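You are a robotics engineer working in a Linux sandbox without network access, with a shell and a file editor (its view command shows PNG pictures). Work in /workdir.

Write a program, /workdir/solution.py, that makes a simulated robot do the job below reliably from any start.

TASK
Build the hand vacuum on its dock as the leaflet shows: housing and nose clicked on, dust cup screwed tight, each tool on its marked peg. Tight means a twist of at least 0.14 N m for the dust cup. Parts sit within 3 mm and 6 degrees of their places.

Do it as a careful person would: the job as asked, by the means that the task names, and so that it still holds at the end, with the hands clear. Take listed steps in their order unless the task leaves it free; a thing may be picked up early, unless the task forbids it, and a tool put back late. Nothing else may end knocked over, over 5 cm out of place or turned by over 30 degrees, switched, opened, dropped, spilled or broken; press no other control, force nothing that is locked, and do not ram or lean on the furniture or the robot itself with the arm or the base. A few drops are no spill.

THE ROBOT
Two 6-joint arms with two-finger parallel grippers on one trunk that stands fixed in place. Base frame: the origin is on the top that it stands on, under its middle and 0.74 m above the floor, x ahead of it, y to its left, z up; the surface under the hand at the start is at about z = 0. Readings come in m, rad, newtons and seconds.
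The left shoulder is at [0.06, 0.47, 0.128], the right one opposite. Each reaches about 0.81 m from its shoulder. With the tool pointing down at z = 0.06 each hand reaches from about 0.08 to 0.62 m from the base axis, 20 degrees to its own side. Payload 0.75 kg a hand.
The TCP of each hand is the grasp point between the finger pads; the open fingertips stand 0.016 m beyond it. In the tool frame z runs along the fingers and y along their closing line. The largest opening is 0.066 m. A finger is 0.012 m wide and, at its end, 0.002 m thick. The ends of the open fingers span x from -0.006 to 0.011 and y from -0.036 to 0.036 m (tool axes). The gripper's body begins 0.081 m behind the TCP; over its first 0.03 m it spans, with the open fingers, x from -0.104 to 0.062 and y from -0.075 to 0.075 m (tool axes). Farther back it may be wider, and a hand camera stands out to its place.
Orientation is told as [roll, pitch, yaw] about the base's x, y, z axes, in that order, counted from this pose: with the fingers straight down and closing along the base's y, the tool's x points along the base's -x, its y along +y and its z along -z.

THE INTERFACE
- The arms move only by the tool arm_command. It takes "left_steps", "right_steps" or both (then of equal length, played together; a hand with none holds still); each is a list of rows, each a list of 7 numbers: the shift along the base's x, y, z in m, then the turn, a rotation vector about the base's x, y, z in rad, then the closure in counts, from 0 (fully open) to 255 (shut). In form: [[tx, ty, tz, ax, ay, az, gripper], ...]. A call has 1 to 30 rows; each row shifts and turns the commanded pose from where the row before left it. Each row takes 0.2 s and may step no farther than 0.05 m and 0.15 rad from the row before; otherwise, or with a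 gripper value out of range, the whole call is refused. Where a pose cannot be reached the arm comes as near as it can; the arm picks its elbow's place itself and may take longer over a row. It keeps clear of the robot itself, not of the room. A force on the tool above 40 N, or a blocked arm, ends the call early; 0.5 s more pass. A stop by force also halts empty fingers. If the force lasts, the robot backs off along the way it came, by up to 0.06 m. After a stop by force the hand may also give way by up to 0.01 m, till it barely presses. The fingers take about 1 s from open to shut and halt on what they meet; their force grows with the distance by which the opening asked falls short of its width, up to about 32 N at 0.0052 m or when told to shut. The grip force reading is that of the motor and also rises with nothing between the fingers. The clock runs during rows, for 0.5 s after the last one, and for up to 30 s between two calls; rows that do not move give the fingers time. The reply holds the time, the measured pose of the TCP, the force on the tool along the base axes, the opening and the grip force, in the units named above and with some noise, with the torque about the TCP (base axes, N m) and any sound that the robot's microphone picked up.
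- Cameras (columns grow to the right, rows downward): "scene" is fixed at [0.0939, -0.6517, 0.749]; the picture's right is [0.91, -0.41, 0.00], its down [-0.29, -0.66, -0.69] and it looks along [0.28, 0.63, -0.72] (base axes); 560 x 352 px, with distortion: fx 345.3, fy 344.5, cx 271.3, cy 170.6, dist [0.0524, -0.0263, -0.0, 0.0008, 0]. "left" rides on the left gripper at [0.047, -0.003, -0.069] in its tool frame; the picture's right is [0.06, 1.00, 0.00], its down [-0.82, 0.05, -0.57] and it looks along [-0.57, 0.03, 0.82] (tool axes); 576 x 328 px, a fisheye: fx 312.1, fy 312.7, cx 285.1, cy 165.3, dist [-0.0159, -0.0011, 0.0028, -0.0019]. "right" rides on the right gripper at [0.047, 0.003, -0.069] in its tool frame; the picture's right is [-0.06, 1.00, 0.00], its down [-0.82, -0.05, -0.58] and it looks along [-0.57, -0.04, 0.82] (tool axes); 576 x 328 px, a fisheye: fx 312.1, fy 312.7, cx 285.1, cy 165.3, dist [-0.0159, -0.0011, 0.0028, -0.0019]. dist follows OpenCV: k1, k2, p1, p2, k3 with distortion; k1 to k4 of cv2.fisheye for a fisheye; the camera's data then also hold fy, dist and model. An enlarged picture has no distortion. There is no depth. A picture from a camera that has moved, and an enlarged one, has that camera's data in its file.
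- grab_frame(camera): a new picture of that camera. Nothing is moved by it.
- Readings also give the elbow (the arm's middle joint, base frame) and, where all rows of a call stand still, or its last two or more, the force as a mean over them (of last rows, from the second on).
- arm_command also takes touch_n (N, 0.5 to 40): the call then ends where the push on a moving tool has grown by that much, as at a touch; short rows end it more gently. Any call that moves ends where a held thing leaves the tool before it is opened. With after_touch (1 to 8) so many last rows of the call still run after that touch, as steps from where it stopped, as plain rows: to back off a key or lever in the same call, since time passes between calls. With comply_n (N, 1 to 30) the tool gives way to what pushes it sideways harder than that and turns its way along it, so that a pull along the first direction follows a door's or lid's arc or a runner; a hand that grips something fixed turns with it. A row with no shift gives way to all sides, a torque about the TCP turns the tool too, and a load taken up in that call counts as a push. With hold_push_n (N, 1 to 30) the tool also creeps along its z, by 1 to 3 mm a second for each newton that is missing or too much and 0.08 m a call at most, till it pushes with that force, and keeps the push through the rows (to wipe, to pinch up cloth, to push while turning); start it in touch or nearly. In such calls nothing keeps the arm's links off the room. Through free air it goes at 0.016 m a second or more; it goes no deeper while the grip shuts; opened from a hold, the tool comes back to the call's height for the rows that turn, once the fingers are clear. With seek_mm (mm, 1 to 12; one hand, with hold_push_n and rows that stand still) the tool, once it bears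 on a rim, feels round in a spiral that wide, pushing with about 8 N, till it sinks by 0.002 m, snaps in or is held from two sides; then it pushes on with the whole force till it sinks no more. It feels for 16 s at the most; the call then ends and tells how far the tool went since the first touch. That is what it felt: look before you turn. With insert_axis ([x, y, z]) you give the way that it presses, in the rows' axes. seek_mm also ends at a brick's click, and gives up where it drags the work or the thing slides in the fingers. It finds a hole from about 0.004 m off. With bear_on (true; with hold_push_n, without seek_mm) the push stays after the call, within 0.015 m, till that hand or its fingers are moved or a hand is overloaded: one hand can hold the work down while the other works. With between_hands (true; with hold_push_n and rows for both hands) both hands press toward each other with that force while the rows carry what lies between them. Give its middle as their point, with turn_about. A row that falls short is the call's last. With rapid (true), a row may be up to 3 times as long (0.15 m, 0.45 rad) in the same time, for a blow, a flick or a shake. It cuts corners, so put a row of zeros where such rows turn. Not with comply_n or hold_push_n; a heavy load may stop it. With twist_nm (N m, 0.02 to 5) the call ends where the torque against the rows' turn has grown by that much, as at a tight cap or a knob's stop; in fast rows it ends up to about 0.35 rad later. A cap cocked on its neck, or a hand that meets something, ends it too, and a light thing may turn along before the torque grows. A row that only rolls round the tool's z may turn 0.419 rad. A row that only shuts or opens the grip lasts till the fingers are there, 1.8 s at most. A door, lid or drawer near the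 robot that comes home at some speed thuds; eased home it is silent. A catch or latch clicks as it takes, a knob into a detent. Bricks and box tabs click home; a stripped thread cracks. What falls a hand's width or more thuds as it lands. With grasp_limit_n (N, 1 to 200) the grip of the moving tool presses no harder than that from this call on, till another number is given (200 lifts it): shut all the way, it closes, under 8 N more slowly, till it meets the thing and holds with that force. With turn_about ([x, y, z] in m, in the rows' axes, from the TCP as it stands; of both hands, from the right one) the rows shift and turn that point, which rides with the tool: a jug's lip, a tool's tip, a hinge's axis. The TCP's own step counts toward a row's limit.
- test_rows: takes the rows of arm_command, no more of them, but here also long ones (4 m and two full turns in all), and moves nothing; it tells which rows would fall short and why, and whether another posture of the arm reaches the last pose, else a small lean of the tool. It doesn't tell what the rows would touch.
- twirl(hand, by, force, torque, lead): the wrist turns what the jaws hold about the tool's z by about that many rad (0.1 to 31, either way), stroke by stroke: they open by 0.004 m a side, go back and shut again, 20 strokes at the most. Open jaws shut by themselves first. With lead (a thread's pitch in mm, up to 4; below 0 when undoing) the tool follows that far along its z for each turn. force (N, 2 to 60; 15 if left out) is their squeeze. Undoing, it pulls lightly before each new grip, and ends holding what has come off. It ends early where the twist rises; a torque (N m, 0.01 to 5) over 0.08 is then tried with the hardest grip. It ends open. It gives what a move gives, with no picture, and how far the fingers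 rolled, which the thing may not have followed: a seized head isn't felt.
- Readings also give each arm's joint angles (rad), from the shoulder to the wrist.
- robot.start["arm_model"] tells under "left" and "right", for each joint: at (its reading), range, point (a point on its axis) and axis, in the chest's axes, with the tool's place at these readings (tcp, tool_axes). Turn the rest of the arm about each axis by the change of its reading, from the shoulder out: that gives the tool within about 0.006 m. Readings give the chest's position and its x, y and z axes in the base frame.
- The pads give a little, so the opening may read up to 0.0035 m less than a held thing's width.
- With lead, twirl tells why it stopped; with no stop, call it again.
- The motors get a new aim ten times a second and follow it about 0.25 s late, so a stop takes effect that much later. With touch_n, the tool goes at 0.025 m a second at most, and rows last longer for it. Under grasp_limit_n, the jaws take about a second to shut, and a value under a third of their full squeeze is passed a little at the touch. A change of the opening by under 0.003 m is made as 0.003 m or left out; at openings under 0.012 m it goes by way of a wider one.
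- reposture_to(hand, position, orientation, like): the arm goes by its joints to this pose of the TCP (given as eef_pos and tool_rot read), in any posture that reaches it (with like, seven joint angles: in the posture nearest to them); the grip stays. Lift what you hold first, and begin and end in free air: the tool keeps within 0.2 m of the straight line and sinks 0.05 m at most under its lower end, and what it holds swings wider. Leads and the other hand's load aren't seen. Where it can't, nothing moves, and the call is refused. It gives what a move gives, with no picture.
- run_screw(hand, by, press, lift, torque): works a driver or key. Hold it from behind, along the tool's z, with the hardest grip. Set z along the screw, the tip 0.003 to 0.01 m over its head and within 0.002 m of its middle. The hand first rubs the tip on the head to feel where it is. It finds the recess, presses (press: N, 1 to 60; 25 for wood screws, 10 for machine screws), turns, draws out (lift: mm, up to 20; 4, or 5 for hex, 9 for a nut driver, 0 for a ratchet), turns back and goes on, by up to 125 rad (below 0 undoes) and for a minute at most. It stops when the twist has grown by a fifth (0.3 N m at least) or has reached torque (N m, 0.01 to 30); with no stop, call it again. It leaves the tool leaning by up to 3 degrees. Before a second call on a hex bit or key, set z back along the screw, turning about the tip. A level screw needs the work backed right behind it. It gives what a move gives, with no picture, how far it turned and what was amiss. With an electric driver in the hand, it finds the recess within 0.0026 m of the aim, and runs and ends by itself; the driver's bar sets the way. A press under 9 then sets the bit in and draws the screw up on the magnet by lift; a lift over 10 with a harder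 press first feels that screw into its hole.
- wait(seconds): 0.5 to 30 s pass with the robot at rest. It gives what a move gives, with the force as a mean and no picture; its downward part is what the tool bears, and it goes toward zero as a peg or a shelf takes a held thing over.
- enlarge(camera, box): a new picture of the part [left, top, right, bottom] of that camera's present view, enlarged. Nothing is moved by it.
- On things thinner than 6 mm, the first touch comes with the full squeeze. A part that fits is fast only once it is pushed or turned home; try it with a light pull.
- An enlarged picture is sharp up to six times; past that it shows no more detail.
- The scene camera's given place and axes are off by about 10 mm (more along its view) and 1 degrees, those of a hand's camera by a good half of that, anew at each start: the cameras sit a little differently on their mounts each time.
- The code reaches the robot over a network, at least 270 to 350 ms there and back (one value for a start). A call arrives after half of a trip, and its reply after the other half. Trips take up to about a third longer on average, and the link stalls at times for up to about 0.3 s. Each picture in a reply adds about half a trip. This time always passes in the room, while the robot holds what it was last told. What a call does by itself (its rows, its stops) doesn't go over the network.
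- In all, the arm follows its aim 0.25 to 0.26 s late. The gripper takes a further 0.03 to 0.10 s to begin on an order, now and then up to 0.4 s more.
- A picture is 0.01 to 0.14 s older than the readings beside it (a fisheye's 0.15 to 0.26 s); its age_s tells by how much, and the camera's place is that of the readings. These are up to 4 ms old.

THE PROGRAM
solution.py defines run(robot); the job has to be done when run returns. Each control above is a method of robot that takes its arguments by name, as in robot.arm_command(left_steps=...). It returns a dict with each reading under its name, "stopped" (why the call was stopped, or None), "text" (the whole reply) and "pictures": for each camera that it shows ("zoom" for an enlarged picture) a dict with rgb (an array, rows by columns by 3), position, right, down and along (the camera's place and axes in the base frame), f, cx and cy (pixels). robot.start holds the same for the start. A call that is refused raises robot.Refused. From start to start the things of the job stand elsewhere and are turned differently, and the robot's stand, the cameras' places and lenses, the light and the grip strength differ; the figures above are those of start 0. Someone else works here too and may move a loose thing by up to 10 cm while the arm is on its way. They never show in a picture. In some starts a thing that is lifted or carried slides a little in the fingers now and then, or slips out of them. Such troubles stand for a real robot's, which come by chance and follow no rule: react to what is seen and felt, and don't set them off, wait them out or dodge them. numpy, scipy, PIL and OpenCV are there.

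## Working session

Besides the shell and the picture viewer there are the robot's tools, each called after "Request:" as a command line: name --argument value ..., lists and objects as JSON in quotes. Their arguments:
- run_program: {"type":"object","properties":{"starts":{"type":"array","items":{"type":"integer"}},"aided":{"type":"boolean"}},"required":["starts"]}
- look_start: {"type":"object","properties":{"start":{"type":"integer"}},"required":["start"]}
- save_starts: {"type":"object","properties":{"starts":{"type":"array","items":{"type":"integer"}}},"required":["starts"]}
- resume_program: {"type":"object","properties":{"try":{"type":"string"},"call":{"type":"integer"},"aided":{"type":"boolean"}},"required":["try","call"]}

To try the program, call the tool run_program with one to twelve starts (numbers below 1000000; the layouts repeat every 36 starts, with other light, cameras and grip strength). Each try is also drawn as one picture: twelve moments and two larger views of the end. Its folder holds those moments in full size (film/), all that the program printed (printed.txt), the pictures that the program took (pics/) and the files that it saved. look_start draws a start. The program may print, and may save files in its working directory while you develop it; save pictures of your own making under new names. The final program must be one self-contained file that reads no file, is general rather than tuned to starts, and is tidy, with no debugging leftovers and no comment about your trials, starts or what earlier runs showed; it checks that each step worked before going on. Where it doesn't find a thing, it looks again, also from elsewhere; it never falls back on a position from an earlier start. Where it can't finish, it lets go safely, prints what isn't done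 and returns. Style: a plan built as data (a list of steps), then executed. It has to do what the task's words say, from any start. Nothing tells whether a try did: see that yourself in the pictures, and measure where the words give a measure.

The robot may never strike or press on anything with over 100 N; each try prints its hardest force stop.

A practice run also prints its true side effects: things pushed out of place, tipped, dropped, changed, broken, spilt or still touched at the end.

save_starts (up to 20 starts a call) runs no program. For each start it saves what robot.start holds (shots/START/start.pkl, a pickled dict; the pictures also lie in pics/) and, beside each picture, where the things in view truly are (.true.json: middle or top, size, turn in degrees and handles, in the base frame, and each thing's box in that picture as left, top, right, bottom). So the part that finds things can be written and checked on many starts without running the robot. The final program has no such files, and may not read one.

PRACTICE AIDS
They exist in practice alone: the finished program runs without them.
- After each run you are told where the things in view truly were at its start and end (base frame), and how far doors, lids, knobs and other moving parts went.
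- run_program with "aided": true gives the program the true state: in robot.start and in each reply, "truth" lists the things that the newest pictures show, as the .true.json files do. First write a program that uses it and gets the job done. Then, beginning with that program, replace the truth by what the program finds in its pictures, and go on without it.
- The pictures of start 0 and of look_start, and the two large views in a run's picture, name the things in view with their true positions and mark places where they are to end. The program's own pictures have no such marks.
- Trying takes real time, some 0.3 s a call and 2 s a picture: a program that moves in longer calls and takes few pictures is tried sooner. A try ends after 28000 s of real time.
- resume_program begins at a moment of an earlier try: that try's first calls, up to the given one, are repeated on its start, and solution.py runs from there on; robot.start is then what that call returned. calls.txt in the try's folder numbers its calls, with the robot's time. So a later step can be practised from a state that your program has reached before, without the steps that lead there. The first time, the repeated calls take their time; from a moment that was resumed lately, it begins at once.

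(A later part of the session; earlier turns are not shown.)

```bash
cd /workdir; cat src/d_arm.py src/g_finding.py
```

```text
# ---------------------------------------------------------------- an arm

STIFFNESS = np.array([100.0, 228, 187, 102, 131, 33])  # N m per rad
FRICTION = np.array([4.3, 10, 8, 1.2, 1.3, 5]) * 1e-3  # rad that a joint trails its aim
STICKING = np.array([6, 8, 8, 0, 0, 12]) * 1e-3  # rad below which a step is lost, or jumps
SAG = np.array([0, 0.04, 0.025, 0.058, 0.035, 0])  # rad that the arm's weight takes per m of lever
LEVERS = np.array([0.55, 0.55, 0.45, 0.25, 0.25, 0.12])  # m that the hand sweeps per rad
TOOL_DOWN = np.diag([-1.0, 1, -1])
FRAME = np.array([576, 328])


class Arm:
    def __init__(self, cell, name):
        self.cell, self.name, self.side = cell, name, 1 if name == 'left' else -1
        picture = cell.robot.start['pictures'][name]
        self.lens = {key: picture[key] for key in ('f', 'cx', 'cy')}
        axes = turn(turn_of(np.c_[picture['right'], picture['down'], picture['along']]))
        self.offsets = np.zeros(6)
        self.mount = self.given_mount = invert(self.pose) @ pose(picture['position'], axes)
        self.aim, self.aim_known = self.readings, False
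        self.way, self.trim = np.zeros(6), np.zeros(6)
        self.closure, self.grip, self.load, self.grasp = 0, None, None, None
        self.claimed = np.zeros((0, 6))  # postures that the other arm must leave room for

    @property
    def readings(self):
        return np.delete(self.cell.state[self.name + '_joint angles'], 2)

    @property
    def joints(self):
        return self.readings + self.offsets

    @property
    def pose(self):
        return forward(self.side, self.joints)

    @property
    def opening(self):
        return self.cell.state[self.name + '_grip_width']

    @property
    def wrench(self):
        state = self.cell.state
        return np.r_[state.get(self.name + '_mean force', state[self.name + '_contact_force']),
                     state[self.name + '_moment']]

    @property
    def other(self):
        return next(arm for arm in self.cell.arms if arm is not self)

    @property
    def grips(self):
        return self.closure == 255

    @property
    def cargo(self):
        """Corners of what the hand holds, in the tool frame."""
        return carry(invert(self.grasp), self.load.shape.corners) if self.load else NOTHING

    def outline(self):
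        shape = Group([(fingers(self.opening), pose()), (PALM, pose())])
        return Thing(self.name, shape, self.pose)

    def balls(self, q, opening, cargo=NOTHING):
        """Centres and radii of balls that cover the fingers, the cargo and the arm."""
        tool, elbow, wrist, _ = links(self.side, q)
        rest = np.vstack([cargo, PALM_BALLS[:, :3]])
        hand = np.concatenate([carry(tool, finger_points(opening)), carry(tool, rest)], -2)
        part = np.linspace(0.2, 1, 5)[:, None]
        limbs = [a[..., None, :] + part * (b - a)[..., None, :]
                 for a, b in ((wrist, elbow), (elbow, shoulder(self.side)))]
        radii = np.r_[np.zeros(hand.shape[-2] - len(PALM_BALLS)), PALM_BALLS[:, 3], [0.042] * 10]
        return np.concatenate([hand] + limbs, -2), radii

    def aim_for(self, q, push=0):
        """What to ask of the motors, so that the arm comes to these angles and pushes down so hard."""
        give = -jacobian(self.side, q)[2] * (push / STIFFNESS - SAG)
        return q - self.offsets + give + self.way * FRICTION + self.trim

    def send(self, aims, hold=2, **options):
        """Leads the motors through these joint angles."""
        rows = []
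        for aim in aims:
            step = gap(forward(self.side, aim), forward(self.side, self.aim))
            count = int(max(norm(step[:3]) / 0.049, norm(step[3:]) / 0.149)) + 1
            rows += [[*(step / count).tolist(), self.closure]] * count
            self.aim = aim
        rows += [[0, 0, 0, 0, 0, 0, self.closure]] * hold
        for first in range(0, len(rows), 30):
            steps = {self.name + '_steps': rows[first:first + 30]}
            reply = self.cell.call('arm_command', **steps, **options)
            self.aim_known &= 'out of reach' not in reply['text']
            if reply['stopped']:
                for arm in self.cell.arms:
                    arm.way, arm.aim_known = np.zeros(6), False
                    arm.aim = arm.aim_for(arm.joints)
                raise Stopped(f"the {self.name} arm was stopped: {reply['stopped']}")

    def follow(self, route, speed=0.2, hold=2, push=0, **options):
        """Moves smoothly through joint angles, at up to this many metres a second."""
        route = np.vstack([self.joints, route])
        route = np.vstack([route[:1]] + [np.linspace(a, b, int(abs(b - a).max() / 0.05) + 2)[1:]
                                         for a, b in zip(route, route[1:])])
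        tool = forward(self.side, route)
        turns = turn_of(tool[1:, :3, :3] @ tool[:-1, :3, :3].transpose(0, 2, 1))
        lengths = np.r_[0, np.cumsum(1e-9 + np.max([
            norm(np.diff(tool[:, :3, 3], axis=0)), 0.32 * norm(turns),
            0.25 * abs(np.diff(route, axis=0)).max(1)], 0))]
        count = int(lengths[-1] / (0.2 * speed) + 2)
        pace = np.minimum(np.minimum(np.arange(count) + 1, np.arange(count, 0, -1)), 2)
        if lengths[-1] > 0.06:
            self.trim = np.zeros(6)
        aims, last, self.way = [], route[0], np.zeros(6)
        for mark in np.cumsum(pace) / pace.sum() * lengths[-1]:
            q = np.array([np.interp(mark, lengths, column) for column in route.T])
            moves = abs(q - last) > 0.7e-3
            self.way, last = np.where(moves, np.sign(q - last), self.way), np.where(moves, q, last)
            aims.append(self.aim_for(q, push))
        self.send(aims, hold, **options)
        if len(aims) > 5: log('      follow', self.name, len(aims), ((self.joints - route[-1]) * 1e3).round(0))  #DEV

    def line(self, goal):
        """Joint angles along the straight way to a pose."""
        start = self.pose
        step = gap(goal, start)
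        count = int(max(norm(step[:3]) / 0.01, norm(step[3:]) / 0.06)) + 1
        return inverse(self.side, np.array([nudged(start, step * k / count, start[:3, 3])
                                            for k in range(1, count + 1)]))

    def slide(self, goal, speed=0.08, hold=2, **options):
        route = self.line(goal)
        if not reachable(route).all():
            raise NoWay(f'the {self.name} arm does not reach')
        self.follow(route, speed, hold, **options)

    def ease(self, goal, point=ORIGIN, hold=1):
        """Brings a point of the tool to a near goal. The wrist makes up for joints that would stick."""
        q, exact, weights = self.joints, inverse(self.side, goal), 1 / spread(0.3, 2, 0.7, 2)
        if not reachable(exact):
            raise NoWay(f'the {self.name} arm does not reach')
        free = abs(exact - q) >= STICKING
        for _ in range(3):
            slopes = jacobian(self.side, q, point) * weights[:, None]
            error = gap(goal, forward(self.side, q), point) * weights
            q[free] += np.linalg.lstsq(slopes[:, free], error, rcond=None)[0]
        self.follow([q], 0.04, hold)
        return q

    def settle(self, goal, point=ORIGIN, within=(0.5, 2.5, 1.2), rounds=3):
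        """Eases to a goal in free air till the point is within (mm across, mm up, degrees) of it."""
        for attempt in range(rounds + 1):
            error = gap(goal, self.pose, point)
            log('     settle', (error * np.repeat([1e3, 1 / DEG], 3)).round(1))  #DEV
            if attempt == rounds or (abs(error) < spread(*within, 3)).all():
                break
            missed = self.ease(goal, point, hold=2) - self.joints
            self.trim[3:5] += np.clip(missed[3:5], -4e-3, 4e-3)
        if norm(error[:2]) > 4 * MM or abs(error[2]) > 6 * MM:
            raise Trouble(f'something holds the {self.name} arm back')

    def relax(self):
        """Stops pushing."""
        self.follow([self.joints], hold=1)

    def reset_aim(self):
        """Tells the robot the whole commanded pose, which rows only shift. Needs free air."""
        aim = self.aim_for(self.joints)
        T = forward(self.side, aim)
        angles = Rotation.from_matrix(T[:3, :3] @ TOOL_DOWN).as_euler('xyz')
        try:
            self.cell.call('reposture_to', hand=self.name, position=T[:3, 3].tolist(),
                           orientation=angles.tolist(), like=np.insert(aim, 2, 0).tolist())
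            self.aim, self.aim_known = aim, True
        except NoWay:
            self.aim, self.aim_known = aim, False

    def jaws(self, opening, force=200):
        self.closure = int(np.clip((WIDEST - opening) / WIDEST * 255, 0, 255))
        self.send([], hold=1, grasp_limit_n=force)

    def picture(self, point=None, half=None):
        """An enlarged picture that spans so far round a point, or the middle of the view."""
        middle, size = np.array([self.lens['cx'], FRAME[1] / 2]), FRAME[1] / 2
        if half:
            v = local(self.pose @ self.mount, point)
            angle = np.arctan2(norm(v[:2]), v[2])
            size = np.clip(self.lens['f'] * np.arctan2(half, norm(v)), 30, 190)
            middle = (self.lens['cx'], self.lens['cy']) + self.lens['f'] * angle * unit(v[:2])
        halves = np.minimum(size, FRAME / 2)
        middle = np.clip(middle, halves, FRAME - halves)
        box = np.r_[middle - halves, middle + halves].tolist()
        return View(self.cell.call('enlarge', camera=self.name, box=box)['pictures']['zoom'], self)


# ---------------------------------------------------------------- finding things

Guess = namedtuple('Guess', 'thing evidence share')


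def evidence(view, things, shifts=np.zeros((1, 3)), leeway=0.7 * MM):
    """How much the picture speaks for each thing at each shift, counted in spots."""
    if len(shifts) > 2000:
        return np.hstack([evidence(view, things, half, leeway) for half in np.array_split(shifts, 2)])
    pixels = leeway * view.focal / norm(things[0].centre - view.eye)
    blur = min((0, 1, 2, 4, 8, 12), key=lambda blur: abs(np.hypot(blur, 1) - pixels))
    lines, lens, scores = view.lines(blur, masked=True), view.lens, []
    moves = (lens @ shifts.T).astype(np.float32)[:, :, None]
    for thing in things:
        points, tangents, weights, spots, paints = thing.shape.sketch(local(thing.pose, view.eye))
        rays = lens @ (carry(thing.pose, np.vstack([points, spots])) - view.eye).T
        count, runs = len(points), lens @ thing.pose[:3, :3] @ tangents.T
        wanted = -doubled(unit((runs[:2] * rays[2, :count] - rays[:2, :count] * runs[2]).T))
        x, y, z = moves + rays.astype(np.float32)[:, None]
        x, y = x / np.maximum(z, MM), y / np.maximum(z, MM)
        found = unpacked(lines, x[:, :count], y[:, :count])
        agree = np.clip(found[..., 0] * wanted[:, 0] + found[..., 1] * wanted[:, 1], 0, 1)
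        scores.append((agree - 0.3 * found[..., 2]) @ weights.astype(np.float32))
        if len(spots):
            x, y, (_, rows, columns) = x[:, count:] / 2, y[:, count:] / 2, view.tones.shape
            y = np.where((y > 0) & (y < rows - 1), y + paints.astype(np.float32) * rows, -9)
            scores[-1] += 0.4 * unpacked(view.tones.reshape(-1, columns), x, y).sum(1)
    return np.array(scores)


def certainty(view, thing):
    """The evidence for a part as a share of the most that there could be."""
    _, _, weights, _, paints = thing.shape.sketch(local(thing.pose, view.eye))
    return evidence(view, [thing]).item() / (0.7 * weights.sum() + 0.4 * np.where(paints, 1, 0.15).sum())


def level_grid(across, along, step):
    return grid(np.arange(-across, across + 1e-6, step), np.arange(-along, along + 1e-6, step), [0])


def best_guesses(things, shifts, scores, count, alike=3):
    """The things that score best, each at its best shift. Few of one name point the same way."""
    guesses = []
    for k in np.argsort(-scores.max(1)):
        twins = [other for other in guesses if other.name == things[k].name
                 and other.pose[:3, 2] @ things[k].pose[:3, 2] > 0.8]
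        if len(twins) < alike:
            guesses.append(things[k].at(shifted(things[k].pose, shifts[scores[k].argmax()])))
        if len(guesses) == count:
            break
    return guesses


def find_dock(views):
    """The view that shows the dock best and the dock in it, which may yet be some degrees off."""
    shifts, found = level_grid(0.2, 0.2, 0.01), []
    for view in views:
        middle = view.on_level(view.size[None] / 2, BOARD_TOP)[0]
        turned = [Thing('dock', DOCK, pose(middle, about(2, angle))) for angle in np.arange(30) * np.pi / 15]
        for dock in best_guesses(turned, shifts, evidence(view, turned, shifts, 6 * MM), 3):
            locate(view, dock, spread(8, 18, 3, 5), scales=[1])
            found.append((evidence(view, [dock]).item(), view, dock))
        if max(score for score, _, _ in found) > 90:
            break
    log('dock guesses', np.round([f[0] for f in found], 1))  #DEV
    if not found:
        raise Unseen('no picture shows the dock')
    return max(found, key=lambda entry: entry[0])[1:]


def find_upright(views, name, shape, middle, across, along):
    """A big thing that stands about square to the robot, somewhere round the middle."""
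    thing = Thing(name, shape, pose(middle))
    for reach, step in ((1, 8 * MM), (0.1, 2 * MM)):
        shifts = level_grid(across * reach, along * reach, step)
        turned = [thing.at(thing.pose @ pose(axes=about(2, k * step / shape.radius))) for k in range(-3, 4)]
        scores = sum(evidence(view, turned, shifts, step) for view in views)
        thing, = best_guesses(turned, shifts, scores, 1)
    log(name, thing.pose[:3, 3], yaw(thing.pose) / DEG, scores.max())  #DEV
    return thing


def ground(points, floors):
    """The height of the table, the board or the dock's plate under each point."""
    height = np.zeros(points.shape[:-1])
    for floor in floors:
        slab = PLATE if floor.shape is DOCK else floor.shape
        over = slab.distance(local(floor.pose, points) * (1, 1, 0) + slab.middle) < 0
        height = np.maximum(height, over * (floor.pose[2, 3] + slab.corners[:, 2].max()))
    return height


def resting(name, axes, spot, floors):
    """The part with these axes and its middle over the spot, let down on the ground."""
    shape = PARTS[name]
    corners = (shape.corners - shape.middle) @ axes.T
    middle = np.r_[spot[:2], (ground(corners + spot, floors) - corners[:, 2]).max()]
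    return Thing(name, shape, pose(middle - axes @ shape.middle, axes))


def attitudes(name):
    """Axes of the part as it may stand or lie on level ground."""
    spins = [0] if PARTS[name].round else np.arange(6) * np.pi / 6
    ways = [*grid([0], (0, np.pi), spins), *grid(np.arange(20) * np.pi / 10, [LYING[name] * DEG], [0])]
    return [about(2, heading) @ about(1, tilt) @ about(2, spin) for heading, tilt, spin in ways]


TABLE_ROWS, TABLE_COLUMNS = 126, 262
TABLE = grid(np.arange(TABLE_ROWS) * 5 + 20, np.arange(TABLE_COLUMNS) * 5 - 655, [28]) * MM


def peaks(values, least):
    """The spots of the table where the values peak, the highest first."""
    values = values.reshape(TABLE_ROWS, TABLE_COLUMNS).astype(np.float32)
    found = np.flatnonzero((values == cv2.dilate(values, np.ones((9, 9)))) & (values > least))
    return list(TABLE[found[np.argsort(-values.ravel()[found])]])


def odd_spots(views, known):
    """Spots where the views agree on colours or bent edges that no known thing accounts for."""
    votes, voters = np.zeros((2, len(TABLE)))
    for view in views:
        mask = view.open_ground(known)[::2, ::2]
        field = cv2.resize(view.field(0), mask.shape[::-1], interpolation=cv2.INTER_AREA)
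        colour = (1 + unpacked(view.tones[[2, 4, 5, 6, 7]].max(0))) / 2
        layers = np.dstack([field, norm(field), colour, np.ones_like(mask)]) * mask[..., None]
        layers = cv2.GaussianBlur(layers, (0, 0), 0.007 * view.focal / view.eye[2])
        odd = 3 * (layers[..., 2] - norm(layers[..., :2])) + layers[..., 3]
        pixels = view.project(TABLE).reshape(TABLE_ROWS, TABLE_COLUMNS, 2) / 2
        vote, voter = sample(np.dstack([odd, layers[..., 4]]) * mask[..., None], pixels).reshape(-1, 2).T
        votes, voters = votes + vote, voters + voter
    return peaks(votes / (voters + 0.3), 0.08)


def likely_spots(views, name, known, floors):
    """Spots where the part, standing or lying, would fit the views best."""
    things = [resting(name, axes, np.zeros(3), ()) for axes in attitudes(name)[::2]]
    shifts = TABLE * (1, 1, 0) + np.outer(ground(TABLE, floors), UP)
    scores, voters = np.zeros((len(things), len(TABLE))), np.zeros(len(TABLE))
    for view in views:
        seen = view.shows(shifts + 0.025 * UP, known)
        if seen.any():
            scores[:, seen] += evidence(view, things, shifts[seen], 4 * MM)
        voters += seen
    return peaks(scores.max(0) / (voters + 1), 0)


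def clashes(thing, others):
    """Whether the thing reaches deep into any of the others."""
    points = carry(thing.pose, np.vstack([thing.shape.corners, thing.shape.middle]))
    return any(other.shape.distance(local(other.pose, points)).min() < -8 * MM
               or norm(other.centre - thing.centre) < 28 * MM for other in others)


def refine(views, thing, flat):
    """Shifts and turns a part in ever smaller steps to where the views speak most for it."""
    turns = np.vstack([np.zeros(3), UP, -UP] if flat else [np.zeros(3), np.eye(3), -np.eye(3)])
    for step in np.array([4, 2.5, 1.5, 1]) * MM:
        tries = [thing.at(nudged(thing.pose, np.r_[0, 0, 0, vector], thing.centre))
                 for vector in turns * 1.4 * step / thing.shape.radius]
        nudges = grid(*[np.arange(-2, 3)] * 3) * step * (1, 1, 0.3 if flat else 0.8)
        scores = sum(evidence(view, tries, nudges, 0.7 * step) for view in views)
        thing, = best_guesses(tries, nudges, scores, 1)
    return Guess(thing, scores.max() / len(views), np.mean([certainty(view, thing) for view in views]))


def explain(views, spot, names, known, floors):
    """The parts that may lie at the spot, the likeliest first."""
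    around = spot + level_grid(0.03, 0.03, 0.02)
    worth = [view.shows(around, known).mean() ** 3 * min(unit(view.eye - spot)[2], 0.85)
             / norm(view.eye - spot) for view in views]
    views = [views[k] for k in np.argsort(worth)[::-1][:5] if worth[k] > 0.2 * max(worth)]
    if not views:
        return []
    ways = level_grid(0.048, 0.048, 0.048)
    slope = np.cross(ground(spot + ways, floors) @ ways, UP).round(6)
    things = [resting(name, axes, spot, floors) for name in names for axes in attitudes(name)]
    if slope.any():
        tip = np.r_[0, 0, 0, 19 * DEG * unit(slope)]
        things += [thing.at(nudged(thing.pose, tip, thing.centre)) for thing in things]
    shifts = level_grid(0.036, 0.036, 0.004)
    scores = sum(evidence(view, things, shifts, 3 * MM) for view in views[:3])
    things = best_guesses(things, shifts, scores, 8, alike=2)
    if not slope.any():
        things = [resting(thing.name, thing.pose[:3, :3], thing.centre, floors) for thing in things]
    guesses = [refine(views, thing, flat=not slope.any()) for thing in things]
    return ranked(guess for guess in guesses if not clashes(guess.thing, known))


def ranked(guesses):
    return sorted(guesses, key=lambda guess: -guess.evidence)


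def find_parts(views, names, known, floors):
    """Finds as many of the named parts as it can: the plain ones first, then the rest among them."""
    found = []
    for least in (0.45, 0.25):
        taken = [*known, *(guess.thing for guess in found)]
        left = [name for name in names if all(name != thing.name for thing in taken)]
        spots = odd_spots(views, taken)[:len(left) + 5] if left else []
        if least < 0.45:
            spots += [spot for name in left for spot in likely_spots(views, name, taken, floors)[:2]]
        guesses = []
        for k, spot in enumerate(spots):
            if all(norm(spot - other) > 0.02 for other in spots[:k]):
                own = explain(views, spot, left, taken, floors)  #DEV
                log('  spot', spot[:2], [(g.thing.name.split()[0], int(g.evidence), round(float(g.share), 2), int(lean(g.thing.pose) / DEG)) for g in own[:5]])  #DEV
                guesses += own; continue  #DEV
                guesses += explain(views, spot, left, taken, floors)
        for guess in ranked(guesses):
            if guess.thing.name in left and not clashes(guess.thing, taken):
                left.remove(guess.thing.name)
                taken.append(guess.thing)
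                found += [guess] * bool(guess.share > least)
    return found
```

```bash
cd /workdir; cat src/a_geometry.py src/b_shapes.py
```

```text
"""Builds the hand vacuum on its dock.

The hand cameras calibrate the arms on the dock and find the parts by fitting their
shapes to the edges in the pictures. PLAN lists the leaflet's steps. Each part is
taken (and set down again where no grip suits both ends), lined up over its place
under the eyes of both hands, put on, and looked at before the next step begins.
Lengths are in metres, except in the tables of shapes, which are in millimetres.
"""
import itertools
from collections import namedtuple
from contextlib import suppress
from copy import copy
from dataclasses import dataclass
from functools import cache, cached_property

import cv2
import numpy as np
from scipy.optimize import least_squares
from scipy.spatial import ConvexHull
from scipy.spatial.distance import cdist
from scipy.spatial.transform import Rotation
from hooks import log, keep, dev  #DEV

cv2.setNumThreads(1)
MM, DEG = 1e-3, np.pi / 180
UP = np.array([0.0, 0.0, 1.0])
ORIGIN, NOTHING = np.zeros(3), np.zeros((0, 3))
RANDOM = np.random.default_rng(0)


class Trouble(Exception):
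    """A move or a look did not go as it should."""


class Stopped(Trouble):
    """The robot ended a move early."""


class Unseen(Trouble):
    """A picture does not show a thing where it was thought to be."""


class NoWay(Trouble):
    """No free way leads to a posture. Nothing has moved."""


# ---------------------------------------------------------------- geometry

def norm(v):
    return np.sqrt(np.square(v).sum(-1))


def unit(v):
    return np.asarray(v) / (norm(v)[..., None] + 1e-12)


def wrap(angle, period=2 * np.pi):
    return (angle + period / 2) % period - period / 2


def grid(*axes):
    return np.array(list(itertools.product(*axes)), float)


def turn(vector):
    return Rotation.from_rotvec(vector).as_matrix()


def turn_of(axes):
    return Rotation.from_matrix(axes).as_rotvec()


def about(axis, angle):
    """Rotations about the coordinate axis 0, 1 or 2."""
    i, j = (axis + 1) % 3, (axis + 2) % 3
    R = np.zeros(np.shape(angle) + (3, 3))
    R[..., axis, axis] = 1
    R[..., i, i] = R[..., j, j] = np.cos(angle)
    R[..., j, i] = np.sin(angle)
    R[..., i, j] = -R[..., j, i]
    return R


def pose(position=(0, 0, 0), axes=np.eye(3)):
    T = np.zeros(np.broadcast_shapes(np.shape(position)[:-1], axes.shape[:-2]) + (4, 4))
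    T[..., :3, :3], T[..., :3, 3], T[..., 3, 3] = axes, position, 1
    return T


def invert(T):
    return np.linalg.inv(T)


def carry(T, points):
    """Points of the frame T, told in the frame above it."""
    origin = T[..., :3, 3] if np.ndim(points) == 1 else T[..., None, :3, 3]
    return points @ np.swapaxes(T[..., :3, :3], -1, -2) + origin


def local(T, points):
    return (points - T[:3, 3]) @ T[:3, :3]


def shifted(T, shift):
    return pose(T[..., :3, 3] + shift, T[..., :3, :3])


def nudged(T, step, pivot):
    """T turned by step[3:] about the pivot and shifted by step[:3]."""
    R = turn(step[3:])
    return pose(pivot + step[:3] + R @ (T[:3, 3] - pivot), R @ T[:3, :3])


def gap(goal, now, point=ORIGIN):
    """Shift of the point and turn that lead from one pose to the other."""
    return np.r_[carry(goal, point) - carry(now, point), turn_of(goal[:3, :3] @ now[:3, :3].T)]


def pointing(heading, tilt):
    """Axes of a tool that points along the heading, tilted up from straight down."""
    return about(2, heading) @ about(1, np.pi - tilt)


def lean(T):
    return np.arccos(np.clip(T[..., 2, 2], -1, 1))


def yaw(T):
    return np.arctan2(T[..., 1, 0], T[..., 0, 0])


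def level(T):
    return pose(T[:3, 3], about(2, yaw(T)))


# ---------------------------------------------------------------- kinematics

LOWEST = np.array([-3.0, -1.7, 0.15, -2.95, 0.25, -2.95])
HIGHEST = np.array([3.0, 1.17, 3.0, 2.95, 2.1, 2.95])
UPPER_ARM, FOREARM, HAND = np.array([0.06, 0.0, 0.3]), 0.3, 0.2


def shoulder(side):
    return np.array([0.06, 0.47 * side, 0.128])


def links(side, q):
    """Tool pose, elbow, wrist and joint axes. Side is 1 for the left arm, -1 for the right."""
    waist = about(2, -side * q[..., 0])
    elbow = shoulder(side) + waist @ about(1, q[..., 1]) @ UPPER_ARM
    forearm = waist @ about(1, q[..., 1] + q[..., 2]) @ about(2, -side * q[..., 3])
    wrist = elbow + FOREARM * forearm[..., 2]
    tool = forearm @ about(1, q[..., 4]) @ about(2, -side * q[..., 5])
    axes = np.stack([-side * waist[..., 2], waist[..., 1], waist[..., 1],
                     -side * forearm[..., 2], forearm[..., 1], -side * tool[..., 2]], -2)
    return pose(wrist + HAND * tool[..., 2], tool), elbow, wrist, axes


def forward(side, q):
    return links(side, q)[0]


def jacobian(side, q, point=ORIGIN):
    tool, elbow, wrist, axes = links(side, q)
    pivots = np.array([shoulder(side)] * 2 + [elbow] * 2 + [wrist] * 2)
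    return np.c_[np.cross(axes, carry(tool, point) - pivots), axes].T


def inverse(side, T):
    """Joint angles for tool poses, NaN where a pose is out of reach."""
    d = T[..., :3, 3] - HAND * T[..., :3, 2] - shoulder(side)
    upper, crank = norm(UPPER_ARM), np.arctan2(UPPER_ARM[0], UPPER_ARM[2])
    cosine = (norm(d) ** 2 - upper ** 2 - FOREARM ** 2) / (2 * upper * FOREARM)
    bend = np.arccos(np.clip(cosine, -1, 1))
    waist = np.arctan2(d[..., 1], d[..., 0])
    lift = (np.arctan2(norm(d[..., :2]), d[..., 2]) - crank
            - np.arctan2(FOREARM * np.sin(bend), upper + FOREARM * cosine))
    M = about(1, -(lift + bend + crank)) @ about(2, -waist) @ T[..., :3, :3]
    q = np.stack([-side * waist, lift, bend + crank,
                  -side * np.arctan2(M[..., 1, 2], M[..., 0, 2]), lean(M),
                  -side * np.arctan2(M[..., 2, 1], -M[..., 2, 0])], -1)
    reached = (abs(cosine) < 0.975) & (q > LOWEST).all(-1) & (q < HIGHEST).all(-1)
    return np.where(reached[..., None], q, np.nan)


def reachable(q):
    return np.isfinite(q[..., 0])


# ---------------------------------------------------------------- shapes
# A shape tells, in its own frame, which edges an eye sees (as points and tangents),
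# which points it hides from an eye, and how far points are from it.

PAINTS = {  # ranges of brightness, red over green, green over blue (logarithms, 0 is the board), roughness
    'plain': [(-0.68, 1.5), (-0.15, 0.15), (-0.2, 0.15)],
    'mesh': [(-0.9, 1.5), (-0.05, 0.05), (-0.12, 0.06), (0.31, 9)],
    'dark': [(-9, -0.52), (-0.2, 0.15), (-0.2, 0.15)],
    'white': [(0.1, 1.5), (-0.06, 0.04), (-0.1, 0.05)],
    'teal': [(-9, 0.3), (-9, -0.16), (-0.3, 0.1)],
    'yellow': [(-9, 0.4), (0.1, 0.48), (0.55, 9)],
    'orange': [(-9, 0.4), (0.42, 9), (0.1, 1.1)],
    'tan': [(-9, -0.2), (0.14, 0.55), (0.1, 0.6)]}
SOFTNESS = 0.15, 0.02, 0.04, 0.2  # of these ranges' ends
SPOT = 6 * MM


class Shape:
    def bound(self, corners):
        self.corners = corners
        self.middle = (corners.min(0) + corners.max(0)) / 2
        self.radius = norm(corners - self.middle).max()

    def sketch(self, eye):
        """A few edge points with tangents and weights, and a few spots with their paints."""
        points, tangents = self.edges(eye, self.radius / 11)
        return points, tangents, np.ones(len(points)), np.zeros((0, 3)), np.zeros(0, int)


def along_lines(lines, step):
    points, tangents = [np.zeros((0, 3))], [np.zeros((0, 3))]
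    for a, b in lines:
        count = max(1, int(norm(b - a) / step + 0.5))
        points.append(a + np.outer((np.arange(count) + 0.5) / count, b - a))
        tangents.append(np.tile(unit(b - a), (count, 1)))
    return np.vstack(points), np.vstack(tangents)


class Turned(Shape):
    """A body of revolution from rings (radius, height[, stretch along y]) round its section."""

    def __init__(self, rings, paints=()):
        self.paints, self.sketches = paints, {}
        self.rings = np.array([(*ring, 0)[:3] for ring in rings], float) * MM
        r, z, stretch = self.rings.T
        self.height, self.round = z.max(), not stretch.any()
        order = np.argsort(z)
        self.stretch = z[order], np.maximum.accumulate(stretch[order])
        section = np.zeros((int(self.height * 1e4) + 22, int(r.max() * 1e4) + 12), np.uint8)
        outline = np.c_[np.where(r > 0, r, -MM), z + MM] * 1e4
        cv2.fillPoly(section, [outline.round().astype(np.int32)], 1)
        self.solid = cv2.erode(section, np.ones((4, 4), np.uint8)) > 0
        filled = np.maximum.accumulate(section[:, ::-1], 1)[::5, ::-5]
        free = 1 - np.pad(filled, ((140, 140), (0, 140)))
        self.distances = (cv2.distanceTransform(free, cv2.DIST_L2, 5)
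                          - cv2.distanceTransform(1 - free, cv2.DIST_L2, 5)) * 0.5 * MM
        self.bound(np.vstack([self.ring(k, np.arange(12) * np.pi / 6) for k in range(len(r))]))

    def ring(self, k, angle):
        r, z, stretch = self.rings[k % len(self.rings)]
        sine = np.sin(angle)
        return np.stack([r * np.cos(angle), r * sine + stretch * np.sign(sine), z + 0 * angle], -1)

    def radial(self, x, y, z):
        return np.hypot(x, y if self.round else np.maximum(abs(y) - np.interp(z, *self.stretch), 0))

    def distance(self, points):
        x, y, z = np.moveaxis(points, -1, 0)
        rows, columns = self.distances.shape
        return self.distances[np.clip(z * 2e3 + 142.5, 0, rows - 1).astype(int),
                              np.minimum(self.radial(x, y, z) * 2e3, columns - 1).astype(int)]

    def hides(self, points, eye):
        ray, offset = unit(eye - points), self.middle - points
        ahead = (offset * ray).sum(1)
        half = np.sqrt(np.maximum(ahead ** 2 - norm(offset) ** 2 + self.radius ** 2, 0))
        near, far = np.maximum(ahead - half, 0.3 * MM), np.minimum(ahead + half, norm(eye - points))
        hidden = near < far
        t = (near[hidden, None] + np.outer((far - near)[hidden], np.linspace(0, 1, 90) ** 1.3)).astype(np.float32)
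        points, ray = points[hidden].astype(np.float32), ray[hidden].astype(np.float32)
        hidden[hidden] = self.fills(*(points[:, k, None] + t * ray[:, k, None] for k in range(3))).any(1)
        return hidden

    def fills(self, x, y, z):
        rows, columns = self.solid.shape
        return self.solid[np.clip(z * 1e4 + 10.5, 0, rows - 1).astype(int),
                          np.minimum(self.radial(x, y, z) * 1e4 + 0.5, columns - 1).astype(int)]

    def sketch(self, eye):
        sight = unit(eye - self.middle)
        heading = np.arctan2(sight[1], sight[0])
        key = round(np.arccos(sight[2]) / 0.12), 0 if self.round else round(heading / 0.2)
        if key not in self.sketches:
            axes = about(2, key[1] * 0.2) @ about(1, key[0] * 0.12)
            self.sketches[key] = *self.outline(axes), *self.painted_spots(axes)
        points, tangents, weights, spots, paints = self.sketches[key]
        R = about(2, -heading * self.round)
        return points @ R, tangents @ R, weights, spots @ R, paints

    def outline(self, axes):
        """Edges seen against the last of the axes. Those that run together share their weight."""
        points, tangents = self.edges(self.middle + 0.35 * axes[:, 2], SPOT)
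        flat, runs = points @ axes[:, :2], tangents @ axes[:, :2]
        apart, ways = flat[:, None] - flat, unit(runs)
        along, across = (apart * ways).sum(2), (apart * ways[:, ::-1] * (1, -1)).sum(2)
        crowd = np.exp(-np.pi * (along / SPOT) ** 2 - (across / (3 * MM)) ** 2) * (ways @ ways.T) ** 4
        return points, tangents, norm(runs) / np.maximum(crowd @ norm(runs), 1)

    def painted_spots(self, axes):
        across = np.arange(-self.radius, self.radius, SPOT)
        depths = np.outer(np.linspace(self.radius, -self.radius, 120), UP)
        rays = self.middle + (grid(across, across, [0])[:, None] + depths) @ axes.T
        hits = self.fills(*np.moveaxis(rays, -1, 0))
        spots = rays[hits.any(1), hits.argmax(1)[hits.any(1)]]
        paints = np.zeros(len(spots), int)
        for name, bottom, top, radius in self.paints:
            paints[(spots[:, 2] > bottom * MM) & (spots[:, 2] < top * MM)
                   & (self.radial(*spots.T) < radius * MM)] = list(PAINTS).index(name)
        return spots, paints

    def edges(self, eye, step):
        points, tangents, lines = [], [], []
        around = np.linspace(0, 2 * np.pi, 181)
        for k, (r, z, stretch) in enumerate(self.rings):
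            if r == 0:
                continue
            count = 2 * max(4, int(np.pi * r / step))
            angle = (np.arange(count) + 0.5) * 2 * np.pi / count
            points.append(self.ring(k, angle))
            tangents.append(np.c_[-np.sin(angle), np.cos(angle), 0 * angle])
            if stretch > step:
                lines += [np.array([(x, -stretch, z), (x, stretch, z)]) for x in (r, -r)]
            rise = self.rings[(k + 1) % len(self.rings)] - self.rings[k]
            if rise[1] > 0.5 * MM and r + rise[0] > 0:
                level = self.rings[k] + rise * (eye[2] - z) / rise[1]
                facing = (eye[0] * np.cos(around) + eye[1] * np.sin(around)
                          - level[0] - level[2] * abs(np.sin(around)))
                for j in np.flatnonzero(facing[:-1] * facing[1:] < 0):
                    limb = around[j] + around[1] * facing[j] / (facing[j] - facing[j + 1])
                    lines.append((self.ring(k, limb), self.ring(k + 1, limb)))
        straight = along_lines(lines, step)
        points, tangents = np.vstack(points + [straight[0]]), np.vstack(tangents + [straight[1]])
        seen = ~self.hides(points, eye)
        return points[seen], tangents[seen]


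class Hull(Shape):
    """A convex body round some corners, with the straight edges that show on it."""

    def __init__(self, corners, lines=()):
        self.bound(np.array(corners, float) * MM)
        self.planes = np.unique(ConvexHull(self.corners).equations.round(6), axis=0)
        self.lines = np.array(lines, float) * MM

    def distance(self, points):
        return (points @ self.planes[:, :3].T + self.planes[:, 3]).max(-1)

    def hides(self, points, eye):
        out = points @ self.planes[:, :3].T + self.planes[:, 3] + 0.5 * MM
        slope = (eye - points) @ self.planes[:, :3].T + 1e-12
        enter = np.where(slope < 0, -out / slope, 0).max(1, initial=0)
        return enter < np.where(slope > 0, -out / slope, 1).min(1, initial=1)

    def edges(self, eye, step):
        return along_lines(self.lines, step)


class Slab(Hull):
    """A box whose edges are rounded."""

    def __init__(self, length, width, bottom, top, rounding):
        super().__init__(grid((-length / 2, length / 2), (-width / 2, width / 2), (bottom, top)))
        self.rounding = rounding * MM
        self.core = self.corners.max(0) - self.middle - self.rounding

    def hides(self, points, eye):
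        return super().hides(points + UP * self.rounding, eye)

    def edges(self, eye, step):
        lines = []
        for k, a, b, way in itertools.product(range(3), *[(1, -1)] * 3):
            run, signs = np.eye(3)[k], np.roll([0, a, b], k)
            centre = self.middle + self.core * signs
            sight = (eye - centre) * (1 - run)
            sine = min(1, self.rounding / norm(sight))
            normal = sine * unit(sight) + way * np.sqrt(1 - sine ** 2) * np.cross(run, unit(sight))
            if (normal * signs).min() >= 0 and normal[2] > -0.5:
                lines.append(centre + self.rounding * normal + np.outer((-1, 1), run * self.core))
        return along_lines(lines, step)


class Group(Shape):
    """Shapes that belong together, each with its pose."""

    def __init__(self, members):
        self.members = members
        self.bound(np.vstack([carry(T, shape.corners) for shape, T in members]))

    def distance(self, points):
        return np.min([shape.distance(local(T, points)) for shape, T in self.members], 0)

    def hides(self, points, eye, but=None):
        hidden = np.zeros(len(points), bool)
        for k, (shape, T) in enumerate(self.members):
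            if k != but:
                hidden |= shape.hides(local(T, points), local(T, eye))
        return hidden

    def edges(self, eye, step):
        points, tangents = [], []
        for k, (shape, T) in enumerate(self.members):
            own, runs = shape.edges(local(T, eye), step)
            seen = ~self.hides(carry(T, own), eye, but=k)
            points.append(carry(T, own[seen]))
            tangents.append(runs[seen] @ T[:3, :3].T)
        return np.vstack(points), np.vstack(tangents)


class Squashed(Shape):
    """A soft shape, pinched to a share of its width along a line."""

    def __init__(self, shape, line, share):
        bulge = share ** -0.17
        self.map = bulge * np.eye(3) + (share - bulge) * np.outer(line, line)
        self.shape, self.back, self.round = shape, np.linalg.inv(self.map), shape.round
        self.bound(shape.corners @ self.map)

    def distance(self, points):
        return self.shape.distance(points @ self.back)

    def hides(self, points, eye):
        return self.shape.hides(points @ self.back, eye @ self.back)

    def edges(self, eye, step):
        points, tangents = self.shape.edges(eye @ self.back, step)
        return points @ self.map, unit(tangents @ self.map)


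@dataclass(eq=False)
class Thing:
    name: str
    shape: Shape
    pose: np.ndarray

    @property
    def centre(self):
        return carry(self.pose, self.shape.middle)

    def at(self, where):
        return Thing(self.name, self.shape, where)


# The gripper, in the tool frame. A finger's y counts from its inner face.
FINGER_LEVELS = [(16, -2, 10, 0, 2), (8, -5, 11, 0.5, 5), (0, -8, 12, 1, 9), (-10, -11, 14, 2, 13),
                 (-21, -15, 17, 3, 18), (-33, -20, 23, 4, 23), (-45, -24, 30, 5, 27),
                 (-58, -28, 28, 6, 29), (-76, -20, 20, 6, 29)]  # z, range of x, range of y
FINGER_POINTS = np.vstack([grid((x0, (x0 + x1) / 2, x1), (y0, y1), (z,))
                           for z, x0, x1, y0, y1 in FINGER_LEVELS])
FINGER = Hull(FINGER_POINTS, [[(8.7, 0, 15.1), (-0.4, -0.2, 14.7)],
                              [(-1.5, 0, 13.8), (-14.2, 3.6, -20.6)],
                              [(8.7, 1.8, 14.7), (15.6, 17.5, -20.3)]])
PALM = Group([(Hull(grid(*box)), pose()) for box in (
    [(-22, 25), (-77, 77), (-102, -77)], [(-42, 25), (-35, 35), (-230, -102)],
    [(-115, -42), (-25, 25), (-145, -100)])])
PALM_BALLS = np.vstack([grid((-8, 12), np.linspace(-64, 64, 7), (-90,), (16,)),
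                        [(50, 0, -87, 17), (-88, 0, -122, 31), (-55, 0, -128, 20),
                         (-10, 0, -128, 40), (0, 0, -168, 42), (0, 0, -205, 42)]]) * MM
WIDEST = 66 * MM


def finger_points(opening):
    one = FINGER_POINTS * MM + np.multiply.outer(opening, (0, 0.5, 0))[..., None, :]
    return np.concatenate([one, one * (1, -1, 1)], -2)


def fingers(opening):
    return Group([(FINGER, pose((0, way * opening / 2, 0), np.diag([1.0, way, 1.0])))
                  for way in (1, -1)])


# The dock: its origin is on the board, its x runs from the socket to the pegs.
SOCKET_AT = np.array([-65, 0, 16]) * MM
PEGS_AT = np.array([(2.15, 8, 16), (47.15, 8, 16), (92.15, 8, 16)]) * MM
SOCKET = Turned([(0, -2), (33, -0.1), (33, 16), (31, 18), (27.6, 18), (25.6, 16), (25.6, 0),
                 (14, 0), (12, 0), (6, 0), (4, 0), (0, 0)])
PEG = Turned([(0, -0.1), (9.5, -0.1), (9.5, 16), (7.5, 18), (0, 18)])
PLATE = Slab(240, 100, 1.5, 15.9, 4.85)
DOCK = Group([(PLATE, pose()), (SOCKET, pose(SOCKET_AT))] + [(PEG, pose(place)) for place in PEGS_AT])
BOARD_TOP = 12 * MM
BOARD = Slab(320, 780, 0, 12, 0.5)
CARD = [(48, 210, 265), (-96, 210, 3), (-96, -210, 3), (48, -210, 265)]
LEAFLET = Hull(CARD + [(96, 210, 0), (96, -210, 0)], list(zip(CARD, CARD[1:])))

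# The parts stand on z = 0. Each has its rings, and paints from one height to another, out to a radius.
PARTS = {
    'battery handle': Turned(
        [(0, 0), (23, 0), (25, 2), (25, 58), (21.5, 58), (21.5, 68.8), (20.5, 70), (19.7, 70),
         (18.5, 68.8), (18.5, 58), (0, 58)], [('teal', -1, 58, 99), ('dark', 58, 99, 99)]),
    'fan motor': Turned(
        [(0, 0), (16.5, 0), (18, 1.5), (18, 22), (18, 30.2), (20.5, 30.2), (20.5, 36), (18.5, 38), (0, 38)],
        [('tan', 22, 30, 99), ('dark', 30, 99, 99), ('plain', 30, 99, 12)]),
    'motor housing': Turned(
        [(23.2, 0), (25, 0), (25, 48), (22, 48), (22, 59), (19.3, 59), (19.3, 48), (5, 48), (5, 80),
         (3.3, 82), (0, 82), (0, 44), (22, 44), (22, 1.2)], [('dark', -1, 59, 99)]),
    'foam filter': Turned(
        [(6.5, 0), (17.4, 0), (18.6, 1.1), (18.6, 20.9), (17.4, 22), (5.5, 22), (5.5, 1.1)], [('yellow', -1, 99, 99)]),
    'pleated filter': Turned(
        [(7, 0), (16.5, 0), (16.5, 4), (15.9, 4), (13.9, 32), (14.5, 32), (14.5, 35), (13.5, 36), (0, 36),
         (0, 20), (5.5, 20), (5.5, 1.5)], [('orange', -1, 4, 99), ('orange', 32, 99, 99)]),
    'mesh shroud': Turned(
        [(20.6, 0), (21.4, 0), (21.4, 50), (19.4, 52), (0, 52), (0, 50), (19.4, 50), (19.4, 1.2)],
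        [('mesh', 10, 42, 99), ('dark', 2, 51, 20)]),
    'dust cup': Turned(
        [(22.4, 0), (25, 0), (25, 11.8), (25, 72), (25, 75), (12, 75), (12, 85.8), (10.8, 87), (9, 87),
         (9, 72), (22.4, 72)], [('teal', -1, 12, 99), ('teal', 72, 99, 99)]),
    'nose cone': Turned(
        [(12.8, 0), (24, 0), (24, 8), (20, 12.5), (9.5, 22), (9.5, 35.2), (8.7, 36), (7, 36), (7, 12.5),
         (12.1, 12.5), (12.1, 0.9)], [('white', -1, 99, 99)]),
    'slot nozzle': Turned(
        [(11, 0), (13, 0), (13, 24), (4.1, 85, 7.1), (2.4, 85, 7.1), (10, 24), (10, 1)], [('dark', -1, 99, 99)]),
    'dusting brush': Turned(
        [(11, 0), (13, 0), (13, 24), (17, 30), (17, 34), (16.2, 34), (17, 52), (10, 52), (10, 24), (10, 1)],
        [('dark', -1, 34, 99), ('tan', 34, 99, 99)]),
    'wide nozzle': Turned(
        [(11, 0), (13, 0), (13, 24), (6.2, 58, 22), (4.6, 58, 22), (10, 24), (10, 1)], [('dark', -1, 99, 99)]),
}
SOFT = {'foam filter': 2}  # N of grip for what gives between the fingers
LYING = dict(zip(PARTS, (90, 87, 90, 90, 93, 90, 90, 116, 94, 87, 100)))  # degrees from upright
```

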